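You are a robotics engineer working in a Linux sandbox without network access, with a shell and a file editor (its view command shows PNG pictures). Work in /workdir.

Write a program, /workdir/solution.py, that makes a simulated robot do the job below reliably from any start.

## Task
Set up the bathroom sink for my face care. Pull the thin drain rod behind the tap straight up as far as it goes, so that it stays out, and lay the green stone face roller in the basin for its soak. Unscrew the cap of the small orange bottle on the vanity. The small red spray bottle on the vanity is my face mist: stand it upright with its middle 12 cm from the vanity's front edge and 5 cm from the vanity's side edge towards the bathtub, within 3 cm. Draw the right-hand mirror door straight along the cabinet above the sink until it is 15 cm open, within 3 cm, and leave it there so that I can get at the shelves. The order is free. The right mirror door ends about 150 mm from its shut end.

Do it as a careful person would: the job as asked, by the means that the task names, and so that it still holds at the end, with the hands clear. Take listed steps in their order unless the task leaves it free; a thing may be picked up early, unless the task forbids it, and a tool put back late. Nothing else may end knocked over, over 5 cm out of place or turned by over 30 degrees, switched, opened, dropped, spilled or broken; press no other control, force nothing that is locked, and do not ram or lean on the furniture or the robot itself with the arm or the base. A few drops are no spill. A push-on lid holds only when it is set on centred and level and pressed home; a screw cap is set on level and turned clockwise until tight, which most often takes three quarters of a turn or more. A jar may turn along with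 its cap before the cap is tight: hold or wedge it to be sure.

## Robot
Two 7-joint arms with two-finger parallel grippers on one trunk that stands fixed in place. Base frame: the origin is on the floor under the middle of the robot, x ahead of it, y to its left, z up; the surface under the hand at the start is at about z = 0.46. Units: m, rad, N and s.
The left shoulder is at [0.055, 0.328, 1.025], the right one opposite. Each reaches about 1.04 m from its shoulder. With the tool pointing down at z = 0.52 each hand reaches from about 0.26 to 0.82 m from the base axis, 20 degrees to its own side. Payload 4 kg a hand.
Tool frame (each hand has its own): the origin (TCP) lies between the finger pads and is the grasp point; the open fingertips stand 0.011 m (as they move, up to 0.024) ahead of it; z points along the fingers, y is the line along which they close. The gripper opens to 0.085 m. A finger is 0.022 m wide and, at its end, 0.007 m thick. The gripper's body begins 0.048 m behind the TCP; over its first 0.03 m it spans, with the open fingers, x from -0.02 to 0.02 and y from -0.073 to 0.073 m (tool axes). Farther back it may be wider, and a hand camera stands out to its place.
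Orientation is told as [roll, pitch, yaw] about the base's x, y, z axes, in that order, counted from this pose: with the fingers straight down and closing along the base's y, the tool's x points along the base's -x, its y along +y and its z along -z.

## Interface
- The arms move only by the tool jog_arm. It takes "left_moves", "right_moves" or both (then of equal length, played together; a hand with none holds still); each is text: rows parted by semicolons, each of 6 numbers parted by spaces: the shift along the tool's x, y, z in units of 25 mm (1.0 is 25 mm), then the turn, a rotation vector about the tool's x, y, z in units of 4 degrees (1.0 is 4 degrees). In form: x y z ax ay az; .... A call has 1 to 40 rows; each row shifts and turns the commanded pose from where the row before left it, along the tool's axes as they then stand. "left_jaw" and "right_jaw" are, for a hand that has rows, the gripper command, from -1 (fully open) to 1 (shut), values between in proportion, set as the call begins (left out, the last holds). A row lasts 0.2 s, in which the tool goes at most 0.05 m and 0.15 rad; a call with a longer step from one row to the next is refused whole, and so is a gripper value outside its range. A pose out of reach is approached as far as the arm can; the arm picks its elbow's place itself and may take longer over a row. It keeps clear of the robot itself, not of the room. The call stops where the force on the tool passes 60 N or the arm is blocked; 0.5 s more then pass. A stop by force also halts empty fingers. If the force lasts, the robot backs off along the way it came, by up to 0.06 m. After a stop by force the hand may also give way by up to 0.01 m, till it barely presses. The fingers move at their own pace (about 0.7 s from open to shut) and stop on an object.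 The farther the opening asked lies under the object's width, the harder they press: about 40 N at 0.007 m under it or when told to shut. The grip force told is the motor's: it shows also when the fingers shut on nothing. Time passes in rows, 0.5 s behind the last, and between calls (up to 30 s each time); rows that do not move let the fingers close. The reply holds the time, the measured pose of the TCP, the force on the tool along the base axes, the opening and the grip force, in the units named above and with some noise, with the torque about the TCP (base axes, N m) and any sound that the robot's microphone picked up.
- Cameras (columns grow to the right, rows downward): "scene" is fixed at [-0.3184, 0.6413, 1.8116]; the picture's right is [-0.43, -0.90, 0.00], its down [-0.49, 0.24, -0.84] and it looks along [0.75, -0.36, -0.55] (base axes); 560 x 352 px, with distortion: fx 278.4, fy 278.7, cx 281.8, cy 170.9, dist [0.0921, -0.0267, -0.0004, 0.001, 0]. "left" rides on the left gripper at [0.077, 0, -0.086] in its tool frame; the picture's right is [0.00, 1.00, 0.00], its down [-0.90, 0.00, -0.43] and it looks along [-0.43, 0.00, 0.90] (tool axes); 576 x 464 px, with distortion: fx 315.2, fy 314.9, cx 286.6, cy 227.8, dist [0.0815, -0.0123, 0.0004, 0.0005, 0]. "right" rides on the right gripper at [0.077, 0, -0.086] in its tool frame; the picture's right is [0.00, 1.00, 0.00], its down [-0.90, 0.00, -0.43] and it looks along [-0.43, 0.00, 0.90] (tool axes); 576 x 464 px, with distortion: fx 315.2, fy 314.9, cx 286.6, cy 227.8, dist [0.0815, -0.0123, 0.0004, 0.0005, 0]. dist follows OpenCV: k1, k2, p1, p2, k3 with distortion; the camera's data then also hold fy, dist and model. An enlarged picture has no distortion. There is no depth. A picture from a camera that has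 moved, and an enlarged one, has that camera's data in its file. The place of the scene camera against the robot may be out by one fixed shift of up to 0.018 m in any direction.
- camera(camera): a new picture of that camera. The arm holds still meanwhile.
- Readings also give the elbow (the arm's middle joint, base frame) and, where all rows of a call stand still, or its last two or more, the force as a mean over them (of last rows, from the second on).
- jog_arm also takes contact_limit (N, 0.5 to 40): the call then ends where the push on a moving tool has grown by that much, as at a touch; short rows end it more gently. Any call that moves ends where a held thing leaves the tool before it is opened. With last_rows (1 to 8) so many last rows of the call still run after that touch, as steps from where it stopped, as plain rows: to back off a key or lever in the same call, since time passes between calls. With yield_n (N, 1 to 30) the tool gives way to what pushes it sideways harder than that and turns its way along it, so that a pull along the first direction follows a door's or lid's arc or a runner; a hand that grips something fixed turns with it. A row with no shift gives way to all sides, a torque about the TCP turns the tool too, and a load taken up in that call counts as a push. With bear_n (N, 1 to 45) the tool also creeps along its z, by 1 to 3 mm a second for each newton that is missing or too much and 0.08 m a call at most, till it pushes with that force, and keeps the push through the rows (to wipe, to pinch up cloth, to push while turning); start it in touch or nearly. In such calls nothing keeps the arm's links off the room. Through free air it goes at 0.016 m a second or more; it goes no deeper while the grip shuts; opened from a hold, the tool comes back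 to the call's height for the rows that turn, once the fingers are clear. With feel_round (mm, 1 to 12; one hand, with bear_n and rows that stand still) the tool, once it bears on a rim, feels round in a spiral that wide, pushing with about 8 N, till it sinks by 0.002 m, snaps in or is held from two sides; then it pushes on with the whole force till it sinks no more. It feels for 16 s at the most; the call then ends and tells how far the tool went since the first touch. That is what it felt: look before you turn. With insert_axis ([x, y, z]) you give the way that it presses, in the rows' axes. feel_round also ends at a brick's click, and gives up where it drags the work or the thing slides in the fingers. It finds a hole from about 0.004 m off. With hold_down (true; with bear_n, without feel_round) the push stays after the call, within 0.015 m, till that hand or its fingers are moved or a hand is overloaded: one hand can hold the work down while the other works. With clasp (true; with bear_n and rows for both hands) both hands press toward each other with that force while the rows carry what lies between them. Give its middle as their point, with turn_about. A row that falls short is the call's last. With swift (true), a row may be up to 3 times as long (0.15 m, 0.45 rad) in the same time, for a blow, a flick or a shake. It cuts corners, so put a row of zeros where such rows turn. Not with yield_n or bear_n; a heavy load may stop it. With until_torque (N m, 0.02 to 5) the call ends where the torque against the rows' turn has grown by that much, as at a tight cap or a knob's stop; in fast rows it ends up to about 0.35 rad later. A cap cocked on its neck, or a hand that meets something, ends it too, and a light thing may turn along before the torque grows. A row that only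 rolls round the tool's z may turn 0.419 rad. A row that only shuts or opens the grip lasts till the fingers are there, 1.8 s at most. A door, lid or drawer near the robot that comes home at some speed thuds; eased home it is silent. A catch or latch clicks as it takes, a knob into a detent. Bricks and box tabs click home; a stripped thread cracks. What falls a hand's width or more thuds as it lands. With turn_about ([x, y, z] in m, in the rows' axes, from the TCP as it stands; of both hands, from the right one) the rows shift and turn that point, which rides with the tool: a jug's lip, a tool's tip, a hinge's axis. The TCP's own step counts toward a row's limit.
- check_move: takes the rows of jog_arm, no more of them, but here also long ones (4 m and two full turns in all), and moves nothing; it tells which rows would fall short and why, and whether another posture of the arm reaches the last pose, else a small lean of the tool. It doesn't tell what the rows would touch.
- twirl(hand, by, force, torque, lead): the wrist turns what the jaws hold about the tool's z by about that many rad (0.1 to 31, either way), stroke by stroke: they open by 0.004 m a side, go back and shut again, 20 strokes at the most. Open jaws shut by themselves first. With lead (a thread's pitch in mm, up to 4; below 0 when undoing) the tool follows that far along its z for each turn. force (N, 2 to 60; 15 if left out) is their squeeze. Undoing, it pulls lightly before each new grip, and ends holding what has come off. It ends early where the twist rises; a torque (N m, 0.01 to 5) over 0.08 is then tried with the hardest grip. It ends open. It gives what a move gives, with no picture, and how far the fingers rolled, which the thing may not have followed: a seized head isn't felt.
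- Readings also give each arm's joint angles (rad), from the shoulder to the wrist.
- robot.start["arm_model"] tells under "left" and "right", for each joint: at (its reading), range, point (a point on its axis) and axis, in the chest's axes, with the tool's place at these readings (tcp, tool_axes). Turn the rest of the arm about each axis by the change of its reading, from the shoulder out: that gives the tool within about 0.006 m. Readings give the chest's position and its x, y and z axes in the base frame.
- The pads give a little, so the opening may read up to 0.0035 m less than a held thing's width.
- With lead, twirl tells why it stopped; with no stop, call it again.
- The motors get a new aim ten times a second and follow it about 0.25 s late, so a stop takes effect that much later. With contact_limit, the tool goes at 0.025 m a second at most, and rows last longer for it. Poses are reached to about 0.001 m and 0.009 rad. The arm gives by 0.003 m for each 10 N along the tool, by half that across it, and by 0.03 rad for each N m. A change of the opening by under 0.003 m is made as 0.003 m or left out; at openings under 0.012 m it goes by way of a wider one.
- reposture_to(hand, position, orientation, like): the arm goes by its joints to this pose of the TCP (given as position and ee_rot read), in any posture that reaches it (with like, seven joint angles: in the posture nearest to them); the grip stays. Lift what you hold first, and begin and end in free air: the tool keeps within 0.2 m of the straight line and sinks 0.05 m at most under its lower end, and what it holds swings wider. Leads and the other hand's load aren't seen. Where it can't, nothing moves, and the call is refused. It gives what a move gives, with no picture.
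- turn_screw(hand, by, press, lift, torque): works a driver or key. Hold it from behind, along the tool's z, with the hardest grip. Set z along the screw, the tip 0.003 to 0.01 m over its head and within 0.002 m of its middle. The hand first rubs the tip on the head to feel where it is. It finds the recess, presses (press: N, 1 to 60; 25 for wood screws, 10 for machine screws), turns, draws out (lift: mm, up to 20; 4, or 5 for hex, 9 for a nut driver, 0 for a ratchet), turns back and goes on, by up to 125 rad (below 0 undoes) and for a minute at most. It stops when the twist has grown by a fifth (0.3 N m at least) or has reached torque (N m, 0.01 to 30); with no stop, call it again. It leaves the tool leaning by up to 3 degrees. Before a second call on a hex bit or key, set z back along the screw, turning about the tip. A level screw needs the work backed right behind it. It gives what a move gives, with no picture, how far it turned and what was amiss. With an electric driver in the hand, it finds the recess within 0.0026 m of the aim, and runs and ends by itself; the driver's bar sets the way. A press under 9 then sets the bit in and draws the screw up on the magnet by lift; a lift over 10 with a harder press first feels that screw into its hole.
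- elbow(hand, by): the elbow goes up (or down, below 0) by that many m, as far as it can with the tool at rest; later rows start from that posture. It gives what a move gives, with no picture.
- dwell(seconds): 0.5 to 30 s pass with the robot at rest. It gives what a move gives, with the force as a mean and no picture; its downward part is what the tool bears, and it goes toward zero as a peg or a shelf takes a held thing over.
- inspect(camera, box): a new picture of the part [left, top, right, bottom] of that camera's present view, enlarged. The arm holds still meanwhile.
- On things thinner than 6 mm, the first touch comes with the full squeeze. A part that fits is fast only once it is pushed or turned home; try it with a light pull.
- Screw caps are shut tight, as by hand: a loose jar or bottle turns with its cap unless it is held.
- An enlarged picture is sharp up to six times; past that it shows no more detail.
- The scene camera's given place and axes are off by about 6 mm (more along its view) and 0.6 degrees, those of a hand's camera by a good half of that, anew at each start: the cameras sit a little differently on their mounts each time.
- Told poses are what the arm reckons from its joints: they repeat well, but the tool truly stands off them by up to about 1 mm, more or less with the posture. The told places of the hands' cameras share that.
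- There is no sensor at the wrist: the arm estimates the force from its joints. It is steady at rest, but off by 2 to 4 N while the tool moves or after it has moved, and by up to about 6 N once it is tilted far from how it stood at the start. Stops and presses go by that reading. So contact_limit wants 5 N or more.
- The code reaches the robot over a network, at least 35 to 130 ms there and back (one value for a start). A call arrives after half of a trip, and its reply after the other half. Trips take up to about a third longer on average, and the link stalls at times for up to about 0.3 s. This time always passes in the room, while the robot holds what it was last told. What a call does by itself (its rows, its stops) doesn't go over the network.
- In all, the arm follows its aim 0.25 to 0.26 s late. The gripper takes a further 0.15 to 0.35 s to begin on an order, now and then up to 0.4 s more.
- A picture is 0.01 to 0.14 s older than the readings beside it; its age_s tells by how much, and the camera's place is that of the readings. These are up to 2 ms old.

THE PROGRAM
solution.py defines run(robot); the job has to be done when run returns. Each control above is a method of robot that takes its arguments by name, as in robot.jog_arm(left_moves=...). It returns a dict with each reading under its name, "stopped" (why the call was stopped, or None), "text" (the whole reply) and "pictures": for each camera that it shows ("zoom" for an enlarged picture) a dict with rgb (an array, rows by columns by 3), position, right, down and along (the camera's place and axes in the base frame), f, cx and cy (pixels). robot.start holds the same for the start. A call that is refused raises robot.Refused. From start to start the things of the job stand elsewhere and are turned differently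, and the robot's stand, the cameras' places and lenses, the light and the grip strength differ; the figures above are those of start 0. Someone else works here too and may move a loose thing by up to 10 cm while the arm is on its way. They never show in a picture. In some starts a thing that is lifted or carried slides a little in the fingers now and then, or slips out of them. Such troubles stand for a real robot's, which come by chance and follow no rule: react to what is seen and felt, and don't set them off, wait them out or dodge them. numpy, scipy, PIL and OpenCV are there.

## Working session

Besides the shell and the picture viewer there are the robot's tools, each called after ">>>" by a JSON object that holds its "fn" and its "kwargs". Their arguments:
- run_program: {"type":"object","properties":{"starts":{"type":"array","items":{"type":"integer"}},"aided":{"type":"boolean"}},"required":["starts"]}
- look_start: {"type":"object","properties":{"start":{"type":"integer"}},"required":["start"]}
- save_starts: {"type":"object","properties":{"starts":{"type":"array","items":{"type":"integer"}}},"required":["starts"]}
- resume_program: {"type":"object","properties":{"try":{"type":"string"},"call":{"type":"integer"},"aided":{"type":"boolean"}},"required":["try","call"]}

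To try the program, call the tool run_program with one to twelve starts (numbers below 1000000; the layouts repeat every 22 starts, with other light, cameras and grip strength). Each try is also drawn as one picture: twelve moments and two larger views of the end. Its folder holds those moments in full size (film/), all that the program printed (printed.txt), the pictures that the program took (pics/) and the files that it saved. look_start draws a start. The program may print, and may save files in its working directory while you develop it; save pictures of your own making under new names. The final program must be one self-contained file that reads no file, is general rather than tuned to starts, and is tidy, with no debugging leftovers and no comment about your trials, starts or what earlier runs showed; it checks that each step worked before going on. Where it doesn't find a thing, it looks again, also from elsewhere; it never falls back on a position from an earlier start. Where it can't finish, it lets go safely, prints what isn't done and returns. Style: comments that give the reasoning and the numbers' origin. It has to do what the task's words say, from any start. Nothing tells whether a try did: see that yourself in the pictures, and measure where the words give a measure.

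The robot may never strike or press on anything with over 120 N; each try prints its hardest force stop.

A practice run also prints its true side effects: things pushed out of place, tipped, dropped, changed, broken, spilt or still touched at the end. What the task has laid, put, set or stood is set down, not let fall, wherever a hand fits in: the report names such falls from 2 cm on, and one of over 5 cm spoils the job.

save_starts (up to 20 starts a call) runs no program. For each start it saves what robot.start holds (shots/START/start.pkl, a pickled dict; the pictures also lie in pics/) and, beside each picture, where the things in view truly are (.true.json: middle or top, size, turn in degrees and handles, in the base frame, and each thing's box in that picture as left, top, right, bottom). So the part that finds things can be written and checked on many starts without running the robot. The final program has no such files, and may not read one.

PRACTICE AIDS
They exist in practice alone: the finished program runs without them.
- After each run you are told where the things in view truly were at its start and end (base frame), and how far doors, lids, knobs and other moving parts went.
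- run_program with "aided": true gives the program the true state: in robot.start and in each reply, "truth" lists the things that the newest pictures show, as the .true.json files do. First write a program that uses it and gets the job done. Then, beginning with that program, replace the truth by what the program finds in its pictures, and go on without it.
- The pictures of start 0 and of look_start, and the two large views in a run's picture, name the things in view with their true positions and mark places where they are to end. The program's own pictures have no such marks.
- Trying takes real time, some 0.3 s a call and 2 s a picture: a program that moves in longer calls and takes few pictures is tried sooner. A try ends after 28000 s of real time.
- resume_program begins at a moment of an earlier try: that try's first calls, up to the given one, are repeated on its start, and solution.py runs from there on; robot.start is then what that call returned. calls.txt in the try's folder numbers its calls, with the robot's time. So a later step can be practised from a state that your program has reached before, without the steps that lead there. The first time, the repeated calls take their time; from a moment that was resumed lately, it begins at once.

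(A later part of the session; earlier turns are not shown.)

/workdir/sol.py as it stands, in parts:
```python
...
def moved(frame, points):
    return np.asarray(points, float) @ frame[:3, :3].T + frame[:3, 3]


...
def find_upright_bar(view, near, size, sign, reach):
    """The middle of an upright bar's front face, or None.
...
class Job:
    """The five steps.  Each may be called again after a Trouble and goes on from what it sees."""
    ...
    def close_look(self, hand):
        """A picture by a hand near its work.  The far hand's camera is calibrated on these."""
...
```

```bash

    def other_headings(self):
        """Headings from which the near hand's fingers hide other things than they do now."""
        now = heading_of(self.hands.tool(self.near)[:3, 2])
        return [heading for heading in ALL_HEADINGS if abs(degrees_between(now, heading)) > 50]

    def locate_vanity(self):
        """Find the vanity roughly in the first pictures, then exactly from above."""
        hands = self.hands
        place, match = find_vanity([View(p) for p in self.robot.start["pictures"].values()])
        if match < 0.35:
            raise Trouble("the vanity doesn't show in the pictures")
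        self.planner.set_frame(level_pose(*place))
        hand = self.near = min(HANDS, key=lambda h: np.hypot(*self.planner.arms[h].shoulder[:2]))
        shots, headings = [], ALL_HEADINGS
        # From the last, lowest place both fingers show before the bright top.
        for spot, distance in (((-0.08, -0.13), 0.46), ((-0.05, 0.13), 0.46), ((-0.04, 0.0), 0.36)):
            shots.append((self.view_from_above(spot, distance, headings),
                          hands.in_base(hand), hands.width(hand)))
            headings = self.other_headings()
        mount, _ = fit_mount(*shots[-1])
        place, mount, share = fit_vanity(shots, place, mount)
        if DEBUG: print('vanity', place, 'mount', mount, 'share', share, 'match', match)
        if share < 0.4:
            raise Trouble("the vanity's edges don't show where they should")
        self.planner.set_frame(level_pose(*place))
        hands.mounts[hand], self.calibration[hand] = mount, 1.0
        for view, _, _ in shots:
            view.frame, view.mount = self.planner.frame, mount
        for name in ("mist", "gel", "roller"):
            self.find(name, [view for view, _, _ in shots])

    def find(self, name, views, anywhere=False):
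        """Look for a loose thing in pictures; notes and returns its place, or returns None."""
        around = None if anywhere or name not in self.places else spot_of(self.places[name])
        place = (find_roller(views, TOP, around) if name == "roller"
                 else find_bottle(views, BOTTLE_COLOURS[name], around))
        if place is not None:
            self.put(name, place)
        if DEBUG: report(self, name, place)
        return place

    def put(self, name, place):
        """Note a loose thing's place, also as something for the arms to keep clear of."""
        self.places[name] = place
        x, y, foot = spot_of(place)
        body = (x, y, BOTTLE_RADIUS, foot, foot + BOTTLE_BODY[-1][1])
        self.planner.things[name] = {
            "mist": [body, (x, y, SPRAY_HEAD_RADIUS, foot, foot + MIST_HEIGHT)],
            "gel": [body, (x, y, CAP_RADIUS, foot, foot + CAP_FOOT + CAP_HEIGHT)],
            "cap": [(x, y, CAP_RADIUS, foot, foot + CAP_HEIGHT)],
            "roller": [(*moved(place, [along, 0, 0])[:2], 0.018, foot, foot + 0.018)
                       for along in np.linspace(-0.055, 0.055, 5)]}[name]

    def search(self, name):
        """Look for a loose thing from several places, first from near where it was last seen."""
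        spots = [(-0.08, -0.15), (-0.05, 0.15), (-0.15, 0.0), (0.03, -0.2), (0.03, 0.2)]
        if name in self.places:
            spots.insert(0, 0.7 * spot_of(self.places[name]))
        self.stow(other_hand(self.near))
        headings = ALL_HEADINGS
        for spot in spots:
            place = self.find(name, [self.view_from_above(spot, 0.4, headings)], anywhere=True)
            if place is not None:
                return place
            headings = self.other_headings()
        raise Trouble(f"the {name} doesn't show standing or lying on the vanity as it should")

    def close_look(self, hand):
        """A picture by a hand near its work.  The far hand's camera is calibrated on these."""
        view = self.hands.look(hand)
        if self.calibration[hand] < 0.8:
            mount, share = fit_mount(view, self.hands.in_base(hand), self.hands.width(hand))
            if DEBUG: print('mount', hand, mount, share)
            if share > max(self.calibration[hand], 0.55) and (np.abs(mount) < 3 * MOUNT_SPREAD).all():
                view.mount = self.hands.mounts[hand] = mount
                self.calibration[hand] = share
        return view

    def find_grip(self, hand, near, size, sign, reach, what):
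        """Find the knob or the handle before the hand; if need be, look again from aside."""
        hands, here, face = self.hands, self.hands.aim(hand), np.array([size[0] / 2, 0.0, 0.0])
        for aside in (0.0, 0.02, -0.02):
            if aside:
                hands.line(hand, shifted(backed(here, 0.02), [0.0, aside, 0.0]))
            seen = find_upright_bar(self.close_look(hand), near - face, size[1:], sign, reach)
            if aside:
                hands.line(hand, here)
            if seen is not None:
                return seen + face
        raise Trouble(f"the {what} doesn't show")

    # --- going to and from the work ---

    def stow(self, hand):
        """Take an arm out of the way: the near one high over the top, the other as it began."""
        if hand == self.near:
            self.view_from_above((-0.06, 0.0), 0.48)
        elif np.abs(self.planner.stands[hand][0] - self.homes[hand]).max() > 0.3:
            self.hands.travel([Choice(0.0, hand, self.homes[hand], None, [], [])], FULL_OPENING)

    def reach_for(self, name, plan, opening):
        """Bring an open hand round a loose thing, following it if someone moves it.

        plan(place) gives choices whose scripts begin with way_to()'s poses and the lifted
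        grasp.  Returns the hand and the script, those four poses set on the thing as seen.
        """
        hands = self.hands
        for _ in range(4):
            planned = self.places[name] if name in self.places else self.search(name)
            choice = hands.travel(plan(planned), opening)
            hand, script, way_out = choice.hand, choice.script.copy(), []
            for k in (0, 1):
                view = self.close_look(hand)
                seen = {other: self.find(other, [view]) for other in list(self.places)
                        if other != "cap"}[name]
                if seen is None:
                    break
                script[:4] = seen @ np.linalg.inv(planned) @ choice.script[:4]
                shift, turn = gap_between(planned, seen)
                if (np.linalg.norm(shift) > 0.01 or np.linalg.norm(turn) > 0.15 or not
                        self.planner.rank_from_here(hand, [(script[k + 1:], 0.0)], choice.legs[k:], 0.0)):
                    break
                way_out = [hands.aim(hand)]
                hands.settle(hand, script[k + 1])
            else:
                return hand, script
            if way_out:
                hands.line(hand, *way_out)
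            if seen is None:
                self.search(name)
        raise Trouble(f"the {name} isn't found twice in the same place")

    def carry(self, hand, way, beneath, opening):
        """Carry what a hand holds along a way, set it down by touch and let go of it.

        The hand goes down until it feels the touch, at most to the pose beneath.
        """
        hands, width = self.hands, self.hands.width(hand)
        self.loaded = hand
        hands.line(hand, *way, speed=0.08)
        touched = hands.lower(hand, beneath)
        if DEBUG: print('set down', touched, hands.tool(hand)[:3, 3] - beneath[:3, 3], hands.force(hand), hands.width(hand))
        if hands.width(hand) < width - 0.005:
            raise Trouble("it has slipped out of the fingers")
        if not touched:
            raise Trouble("nothing bears it where it should be set down")
        hands.grip(hand, opening)
        self.loaded = None

    def let_go(self):
        """After a trouble: set down what is carried, open the hands and draw them back."""
        hands = self.hands
        for hand in sorted(HANDS, key=lambda hand: -hands.tool(hand)[2, 3]):
            hands.ease(hand)
            if hand == self.loaded and hands.width(hand) > 0.005:
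                hands.lower(hand, shifted(hands.aim(hand), -0.14 * UP))
            if hands.reading[f"{hand}_grip_force"] > 5:
                hands.grip(hand, hands.width(hand) + 0.02 if hands.width(hand) > 0.005 else 0.05)
            joints, width = self.planner.stands[hand]
            tool = hands.aim(hand)
            if (self.planner.clearance(hand, joints, width) > FREE_MARGIN
                    and tool[2, 3] > SAFE_HEIGHT):
                continue
            options = [(way_to(tool, back)[1::-1], abs(back - 0.06)) for back in (0.06, 0.03, 0.002)]
            leg = (width, ("vanity", "cabinet", "handle", *self.places))
            for choice in self.planner.rank_from_here(hand, options, 2 * [leg], -0.01)[:1]:
                hands.jog(hand, choice.script[1:], speed=0.05)
        self.loaded = None

    # --- the drain rod ---

    def pull_rod(self):
        hands, options = self.hands, []
        # The camera stays on the room's side, where it sees the knob before the splash back.
        for heading, dip in product(range(-40, 41, 10), (55, 62, 70, 78)):
            grasp = backed(pose(KNOB, aimed(heading, dip, camera_up=False)), 0.014)
            above = backed(grasp, 0.05)
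            options.append(([above, grasp, shifted(grasp, ROD_TRAVEL * UP), shifted(above, 0.07 * UP)],
                            abs(heading) / 100 + abs(dip - 70) / 40))
        choice = hands.travel(self.planner.rank(self.near, options, 3 * [(KNOB_OPENING,)]), KNOB_OPENING)
        hand, (above, grasp, _, clear) = choice.hand, choice.script

        def find_knob():
            return self.find_grip(hand, KNOB + ROD_TRAVEL / 2 * UP, KNOB_SIZE, -1, (0.012, 0.018), "knob")

        knob = find_knob()
        hands.settle(hand, shifted(grasp, knob - KNOB))
        hands.take(hand, KNOB_SIZE[1], "knob")
        # Up in small steps, till the rod no longer follows a pull of 10 N.
        start, rest = hands.tool(hand)[2, 3], hands.force(hand)[2]
        for _ in range(20):
            height = hands.tool(hand)[2, 3]
            stopped = hands.jog(hand, [shifted(hands.aim(hand), 0.003 * UP)], speed=0.015)
            rise, pull = hands.tool(hand)[2, 3] - start, rest - hands.force(hand)[2]
            at_end = (pull > 10 and start + rise - height < 0.0007
                      and knob[2] + rise > KNOB[2] + ROD_TRAVEL - 0.006)
            if DEBUG: print(f'  ({rise:.4f} {pull:.1f})', end='')
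            if at_end or stopped or rise > ROD_TRAVEL + 0.005:
                break
        hands.ease(hand)
        hands.grip(hand, KNOB_OPENING)
        hands.line(hand, shifted(above, rise * UP))
        stays = at_end and find_knob()[2] > knob[2] + rise - 0.004
        hands.line(hand, clear)
        if not stays:
            raise Trouble("the rod has sunk back" if at_end else "the rod's end wasn't felt")

    # --- the mirror door ---

    def open_door(self):
        hands, options = self.hands, []
        sideways = np.array([0.0, 1.0, 0.0])
        for dip, camera_up in product((-20, -12, -4, 4, 12), (True, False)):
            axes = aimed(0, dip, camera_up)
            # The pads' foremost corner stays 0.003 off the glass.
            lead = tip_lead(HANDLE_SIZE[1]) * axes[:, 2] + [0.011 * abs(axes[0, 0]), 0.0, 0.0]
            shut = pose(np.r_[MIRROR - 0.003, HANDLE[1:]] - lead, axes)
            grasp, end = shifted(shut, self.door * sideways), shifted(shut, DOOR_GOAL * sideways)
            options.append(([backed(grasp, 0.06), grasp, end, backed(end, 0.06)], abs(dip) / 40))
        legs = 3 * [(HANDLE_OPENING, ("cabinet", "handle"))]
        choice = hands.travel(self.planner.rank(self.near, options, legs), HANDLE_OPENING)
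        hand, (before, grasp, _, _) = choice.hand, choice.script

        def see_door():
            self.door = self.find_grip(hand, HANDLE + self.door * sideways, HANDLE_SIZE, 1,
                                       (0.02, 0.006), "door's handle")[1] - HANDLE[1]

        expected = self.door
        see_door()
        hands.settle(hand, shifted(grasp, (self.door - expected) * sideways))
        hands.take(hand, HANDLE_SIZE[1], "door's handle")
        # The arm lags by about 1 mm for each newton that the door takes; the readings show that.
        for _ in range(6):
            self.door = hands.tool(hand)[1, 3] - HANDLE[1]
            if DEBUG: print('  door', self.door, hands.force(hand), hands.width(hand))
            if abs(DOOR_GOAL - self.door) < 0.003 or hands.jog(
                    hand, [shifted(hands.aim(hand), (DOOR_GOAL - self.door) * sideways)], speed=0.04):
                break
        hands.ease(hand)
        self.door = hands.tool(hand)[1, 3] - HANDLE[1]
        hands.grip(hand, HANDLE_OPENING)
        hands.line(hand, shifted(before, (self.door - expected) * sideways))
        see_door()
        if abs(DOOR_GOAL - self.door) > GOAL_SLACK:
            raise Trouble(f"the door stands {self.door * 1000:.0f} mm open")

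    # --- the roller ---

    def roller_choices(self, place):
        middle, along = spot_of(place), place[:3, 0]
        balance = middle + 0.008 * along        # the stone head is the heavier end
        options = []
        for flip, dip, camera_up in product((0, 180), (90, 75, 60, 45), (True, False)):
            if dip == 90 and not camera_up:
                continue
            axes = aimed(heading_of(along) + flip, dip, camera_up)
            # The pads' lowest corner stays 0.0015 above the top.
            lead = tip_lead(ROLLER_THICKNESS) * axes[:, 2] - 0.011 * abs(axes[2, 0]) * UP
            grasp = pose(balance + 0.0015 * UP - lead + 0.004 * axes[:, 2] * [1, 1, 0], axes)
            for lie in (-90, 90):       # lengthwise in the oval basin
                turn = degrees_between(heading_of(along), lie)
                laid = shifted(swung(grasp, middle, np.radians(turn)), ROLLER_BED - middle)
                way = [shifted(laid, [-0.05, 0.0, TOP - BASIN_FLOOR + 0.012]),
                       shifted(laid, [-0.025, 0.0, 0.06]), shifted(laid, 0.025 * UP)]
                options.append(([*way_to(grasp, 0.07), shifted(grasp, 0.012 * UP), *way,
                                 shifted(laid, 0.005 * UP)], (90 - dip) / 40 + abs(turn) / 120))
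        legs = 2 * [(ROLLER_OPENING, ("roller", "vanity"))] + 5 * [(0.03, ("vanity",), ("roller",))]
        return [choice for hand in HANDS for choice in self.planner.rank(hand, options, legs)]

    def roller_in_basin(self):
        """Look whether the roller lies at the bottom of the basin."""
        self.stow(other_hand(self.near))
        headings = ALL_HEADINGS
        for distance in (0.3, 0.24):
            place = find_roller([self.view_from_above(ROLLER_BED, distance, headings)],
                                BASIN_FLOOR, ROLLER_BED)
            if DEBUG: print('in basin', None if place is None else spot_of(place))
            if place is not None and basin_radius(spot_of(place)) < 0.5:
                return True
            headings = self.other_headings()
        return False

    def lay_roller(self):
        if "roller" not in self.places and self.roller_in_basin():
            return
        hand, script = self.reach_for("roller", self.roller_choices, ROLLER_OPENING)
        lifted, *way, laid = script[3:]
        self.hands.take(hand, ROLLER_THICKNESS, "roller")
        del self.places["roller"], self.planner.things["roller"]
        self.carry(hand, [lifted, *way], shifted(laid, -0.02 * UP), 0.03)
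        self.hands.line(hand, *way[::-1], shifted(way[0], 0.1 * UP))
        if not self.roller_in_basin():
            raise Trouble("the roller doesn't show at the bottom of the basin")

    # --- the bottles ---

    def bend_between(self, name, foot, goal):
        """A corner for a bottle's way that keeps it over the flat and off other things."""
        bends = top_grid(0.02)[2].reshape(-1, 3)
        ways = np.concatenate([np.linspace(foot, bends, 16), np.linspace(bends, goal, 16)])
        gaps = self.planner.room_distance(ways + 0.02 * UP, ("vanity", name)) - BOTTLE_RADIUS
        costs = (np.linalg.norm(bends - foot, axis=1) + np.linalg.norm(bends - goal, axis=1)
                 + 0.05 * np.linalg.norm(bends - (foot + goal) / 2, axis=1)
                 + 0.5 * off_the_flat(ways).mean(axis=0) + 2 * ramp(gaps, 0.025, 0.005).mean(axis=0)
                 + 10 * (gaps.min(axis=0) < 0.004))
        return bends[costs.argmin()]

    def carry_choices(self, name, foot, goal, swings):
        """Ways for either hand to take a bottle at foot and stand it at goal."""
        bend, options = self.bend_between(name, foot, goal), []
        for heading, dip, camera_up, swing in product(
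                range(-120, 121, 15), (20, 35, 50, 65, 80), (True, False), swings):
            grasp = bottle_grasp(foot, heading, dip, camera_up)
            over_bend, stood = (
                shifted(swung(grasp, foot, np.radians(swing) * share), place - foot)
                for share, place in ((0.5, bend), (1.0, goal)))
            lifted = [shifted(tool, CARRY_HEIGHT * UP) for tool in (grasp, over_bend, stood)]
            options.append(([*way_to(grasp), *lifted, *way_to(stood)[::-1]],
                            abs(dip - 45) / 100 + abs(swing) / 60))
        legs = (2 * [(BOTTLE_OPENING,)] + 4 * [(2 * BOTTLE_RADIUS, (), (name,))]
                + 2 * [(BOTTLE_OPENING, (), (name,))])
        return [choice for hand in HANDS for choice in self.planner.rank(hand, options, legs)]

    def stands_at(self, name, goal):
        return np.linalg.norm(spot_of(self.places[name]) - goal) < GOAL_SLACK

    def carry_bottle(self, name, goal, swings):
        """Stand a bottle at a goal, turned by one of the swings (degrees)."""
        hands = self.hands
        hand, script = self.reach_for(
            name, lambda place: self.carry_choices(name, spot_of(place), goal, swings), BOTTLE_OPENING)
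        *way, stood, before, above = script[3:]
        hands.take(hand, 2 * BOTTLE_RADIUS, f"{name} bottle")
        if name == "gel" and self.gel_home is None:
            self.gel_home = spot_of(self.places[name])
        foot = np.linalg.solve(script[2], self.places[name][:, 3])
        try:
            self.carry(hand, way, shifted(stood, -0.006 * UP), BOTTLE_OPENING)
        finally:    # wherever the hand has got to, the bottle is near it
            self.put(name, pose(np.r_[(hands.tool(hand) @ foot)[:2], TOP], np.eye(3)))
        hands.line(hand, before, above)
        if self.find(name, [self.close_look(hand)]) is None:
            self.search(name)
        if not self.stands_at(name, goal):
            raise Trouble(f"the {name} bottle doesn't stand where it was to be set down")

    def place_mist(self):
        if "mist" not in self.places or not self.stands_at("mist", MIST_GOAL):
            self.carry_bottle("mist", MIST_GOAL, (0, -30, 30, -60, 60))
        self.stow(other_hand(self.near))

    # --- the cap ---

    def turn_choices(self, hand, foot, heading):
        """Ways for a hand to come down on the cap and roll 75 degrees either way.

        twirl's strokes go 60 degrees either way.
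        """
        options = []
        # The fingertips end 0.002 over the cap's rim.
        tcp = foot + (CAP_FOOT + 0.002 + tip_lead(2 * CAP_RADIUS)) * UP
        for turn in range(-180, 180, 30):
            grasp = pose(tcp, aimed(heading + turn, 90))
            rolled = [swung(grasp, foot, np.radians(roll)) for roll in (-75, 75)]
            # Best with the camera facing the holding hand, whose fingers then hide least.
            options.append(([backed(grasp, 0.07), grasp, *rolled], abs(turn) / 200))
        return self.planner.rank(hand, options, 3 * [(CAP_OPENING, ("gel",))], least=0.004)

    def hold_choices(self, place):
        """Ways to hold the bottle from the side that leave the other hand room on the cap.

        At a dip of 14 degrees the hand just clears both the top and the turning hand.
        """
        planner, foot, choices = self.planner, spot_of(place), []
        options = [(way_to(bottle_grasp(foot, heading, 14)), 0.0) for heading in ALL_HEADINGS]
        for holder in HANDS:
            turner, stand, headings = other_hand(holder), planner.stands[holder], []
            if not self.turn_choices(turner, foot, 0.0):
                continue
            for hold in planner.rank(holder, options, 2 * [(BOTTLE_OPENING,)]):
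                heading = round(heading_of(hold.script[0][:3, 2]))
                if heading not in headings and len(headings) < 4:
                    headings.append(heading)
                    planner.stands[holder] = (hold.last, 2 * BOTTLE_RADIUS)
                    choices += [hold._replace(cost=hold.cost + turn.cost)
                                for turn in self.turn_choices(turner, foot, heading)[:1]]
            planner.stands[holder] = stand
        return choices

    def work_spot(self):
        """The nearest place on the top where both hands can work on the bottle."""
        place = self.places["gel"]
        spots = [np.array([x, y, TOP]) for x, y in (
            (-0.14, -0.25), (-0.19, -0.25), (-0.2, -0.19), (-0.2, -0.13), (-0.205, -0.06), (-0.2, 0.13))]
        spots.sort(key=lambda spot: np.linalg.norm(spot - spot_of(place)))
        try:
            for spot in [spot_of(place)] + spots:
                self.put("gel", pose(spot, np.eye(3)))
                if (self.planner.room_distance(spot + 0.01 * UP, ("vanity", "gel")) > 0.03
                        and self.hold_choices(self.places["gel"])):
                    return spot
        finally:
            self.put("gel", place)
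        raise Trouble("there is no place where both hands reach the bottle")

    def lay_cap(self, hand, foot):
        """Set the cap that a hand holds over the bottle down beside it, off the bottle's way home."""
        hands, tool = self.hands, self.hands.aim(hand)
        home = foot if self.gel_home is None else self.gel_home
        bend = self.bend_between("gel", foot, home)
        way_home = np.vstack([np.linspace(foot, bend, 20), np.linspace(bend, home, 20)])
        options = []
        for heading, distance, roll in product(ALL_HEADINGS, (0.055, 0.07, 0.09, 0.12), range(-150, 61, 30)):
            spot = foot + distance * aimed(heading, 0)[:, 2]
            if off_the_flat(spot) < 0.5 and np.linalg.norm(way_home - spot, axis=1).min() > 0.05:
                over = pose(np.r_[spot[:2], tool[2, 3]], about_z(np.radians(roll)) @ tool[:3, :3])
                # There the fingertips are 0.01 above the top.
                low = shifted(over, (TOP + 0.01 + tip_lead(2 * CAP_RADIUS) - tool[2, 3]) * UP)
                options.append(([over, low, shifted(low, -0.008 * UP), shifted(over, 0.04 * UP)],
                                10 * distance + 2 * off_the_flat(spot) + abs(roll) / 200))
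        legs = [(2 * CAP_RADIUS,)] + 3 * [(CAP_OPENING, ("vanity",))]
        choices = self.planner.rank_from_here(hand, options, legs, least=0.004)
        if not choices:
            raise Trouble("there is no room to set the cap down")
        _, over, low, laid, clear = choices[0].script
        self.carry(hand, [over, low], shifted(laid, -0.005 * UP), CAP_OPENING)
        self.put("cap", pose(np.r_[laid[:2, 3], TOP], np.eye(3)))
        hands.line(hand, clear)

    def unscrew(self):
        """Hold the bottle with one hand while the other turns the cap off and sets it down."""
        hands = self.hands
        holder, hold = self.reach_for("gel", self.hold_choices, BOTTLE_OPENING)
        hands.take(holder, 2 * BOTTLE_RADIUS, "gel bottle")
        turner, planned = other_hand(holder), spot_of(self.places["gel"])
        turn = hands.travel(self.turn_choices(turner, planned, heading_of(hold[2][:3, 2])), CAP_OPENING)
        # Each camera is unsure along its own view; together they find the axis to about 1 mm.
        self.find("gel", [self.close_look(turner), self.close_look(holder)])
        foot = planned + np.clip(spot_of(self.places["gel"]) - planned, -0.003, 0.003)
        grasp = shifted(turn.script[1], foot - planned)
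        hands.settle(turner, grasp)
        hands.take(turner, 2 * CAP_RADIUS, "cap")
        for _ in range(3):
            # The torque lets the hardest grip be tried on a cap that is hand-tight.
            reply = self.robot.twirl(hand=turner, by=-6 * np.pi, force=40, torque=1.0, lead=-CAP_PITCH)
            hands.note(reply)
            hands.resync(turner)
            if DEBUG: print(reply["text"][reply["text"].index("fingers rolled"):], gap_between(grasp, hands.tool(turner)), hands.force(turner), hands.force(holder))
            if hands.width(turner) < 2 * CAP_RADIUS + 0.004:    # it ends shut only on a free cap
                break
            hands.line(turner, shifted(grasp, (hands.tool(turner) - grasp)[2, 3] * UP))
        else:
            raise Trouble("the cap doesn't come off")
        self.loaded = turner
        if (hands.jog(turner, [shifted(hands.aim(turner), 0.02 * UP)], contact_limit=8)
                or abs(hands.width(turner) - 2 * CAP_RADIUS) > 0.004):
            raise Trouble("the cap doesn't come up with the fingers")
        self.cap_off = True
        self.lay_cap(turner, foot)
        self.stow(turner)
        # The pull on the cap may have raised the bottle by a millimetre or two.
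        hands.lower(holder, shifted(hold[2], -0.002 * UP))
        hands.grip(holder, BOTTLE_OPENING)
        hands.line(holder, hold[1], hold[0])

    def open_gel(self):
        """Unscrew the cap; if both hands can't reach the bottle, fetch it and take it back."""
        if not self.cap_off:
            if "gel" not in self.places:
                self.search("gel")
            for hand in HANDS:
                self.stow(hand)
            spot = self.work_spot()
            if DEBUG: print('work spot', spot)
            if not self.stands_at("gel", spot):
                self.carry_bottle("gel", spot, (0,))
                for hand in HANDS:
                    self.stow(hand)
            self.unscrew()
        if self.gel_home is not None and not self.stands_at("gel", self.gel_home):
            for hand in HANDS:
                self.stow(hand)
            self.carry_bottle("gel", self.gel_home, (0,))
        self.stow(other_hand(self.near))
EOF
cat > src/g_run.py <<'EOF'


def attempt(job, what, step):
    """Try a step up to three times; returns whether it worked."""
    for _ in range(3):
        try:
            step()
            return True
        except Trouble as trouble:
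            print(f"Trouble with {what}: {trouble}.")
            job.let_go()
    return False


def run(robot):
    job = Job(robot)
    if DEBUG: job.TF = true_frame(robot)
    if not attempt(job, "finding the vanity", job.locate_vanity):
        print("Nothing is done: the vanity wasn't found.")
        return
    if DEBUG and job.TF is not None: D=np.linalg.inv(job.TF)@job.planner.frame;print('FRAME ERR',D[:3,3],D[1,0])
    # The open bottle comes last, when the least is left to do around it.
    steps = {"the drain rod": job.pull_rod, "the mirror door": job.open_door,
             "the face roller": job.lay_roller, "the face mist": job.place_mist,
             "the orange bottle": job.open_gel}
    undone = [what for what, step in steps.items() if not attempt(job, what, step)]
    for hand in HANDS:
        job.stow(hand)
    print(f"Not done: {', '.join(undone)}." if undone else "All is done.")
EOF
cat > src/y_debug.py <<'EOF'
DEBUG=False
def true_frame(robot):
    t={x['name']:x for x in robot.start.get('truth',[])}
    if t: return level_pose(*t['bathroom sink']['top'][:2],np.radians(t['bathroom sink']['yaw']))
def report(J,name,place):
    if place is None: return
    if getattr(J,'TF',None) is None: return print('   seen',name,place[:3,3])
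    k={'mist':'face mist bottle','gel':'travel shower gel','roller':'jade face roller'}[name]
    tr=[x for x in J.hands.last_truth if x['name']==k]
    e=None if not tr else (moved(J.planner.frame,place[:3,3])-tr[0]['centre'])@J.TF[:3,:3]
    print('   seen',name,place[:3,3],'err mm',None if e is None else (e[:2]*1000).round(1),'t',J.hands.reading['clock'])
EOF
cat > dev_run.py <<'EOF'
DEBUG=True
np.set_printoptions(precision=4,suppress=True,linewidth=200)
EOF
sh build.sh && cat sol.py dev_run.py > solution.py && cat > t_bar.py <<'EOF'
from t_fit import *
sol.DEBUG=True
for f,kind in [('010_start0/pics/018_left',0),('010_start0/pics/047_left',0),('014_start3/pics/024_left',0),('014_start3/pics/042_left',0),('014_start3/pics/051_left',1),('014_start3/pics/064_left',2)]:
    v=View(geo.pic('runs/'+f+'.png',False));i=int(f.split('/')[0].split('start')[1]);o,R,a=truth.frame(truth.load(i)[0]);v.frame=pose(o,R)
    v.mount=np.array([-.0036,.001,-.0009,.0019,.0005,.0024]) if i==0 else np.array([-0.0014,-0.0039,-0.0036,-0.0025,0.002,-0.0033])
    if kind==0: find_upright_bar(v,KNOB+[-.0055,0,.01],KNOB_SIZE[1:],-1,(.012,.018))
    else: find_upright_bar(v,HANDLE+[-.007,.1404*(kind-1),0],HANDLE_SIZE[1:],1,(.02,.006))
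EOF
python t_bar.py
```

```text
   bar 0.246 [ 0.   7.5 14.5]
   bar 0.194 [  0.   -3.5 -18. ]
   bar 0.16 [  0.   -0.5 -12.5]
   bar 0.121 [ 0.  -1.5  9.5]
   bar 0.215 [0.  2.  0.5]
   bar 0.257 [ 0.  1. -6.]
```

```bash
cd /workdir && cat > dev_aid.py <<'EOF'
def _find_grip(self, hand, near, size, sign, reach, what):
    view=self.close_look(hand);face=np.array([size[0]/2,0,0])
    seen=find_upright_bar(view,near-face,size[1:],sign,reach)
    tr=[x for x in self.hands.last_truth if x['name']==('pop-up drain rod' if sign<0 else 'right mirror door')][0]
    p=moved(np.linalg.inv(self.planner.frame),tr['handles'][0])
    print('GRIP',what,p,None if seen is None else ((seen+face-p)*1000).round(1))
    import pickle;self.n=getattr(self,'n',0)+1
    pickle.dump(dict(view=view.__dict__,true=p,what=what,near=near),open(f'grip{self.n}.pkl','wb'))
    return p
Job.find_grip=_find_grip
EOF
cat sol.py dev_run.py dev_aid.py > solution.py
```

```text
(no output)
```

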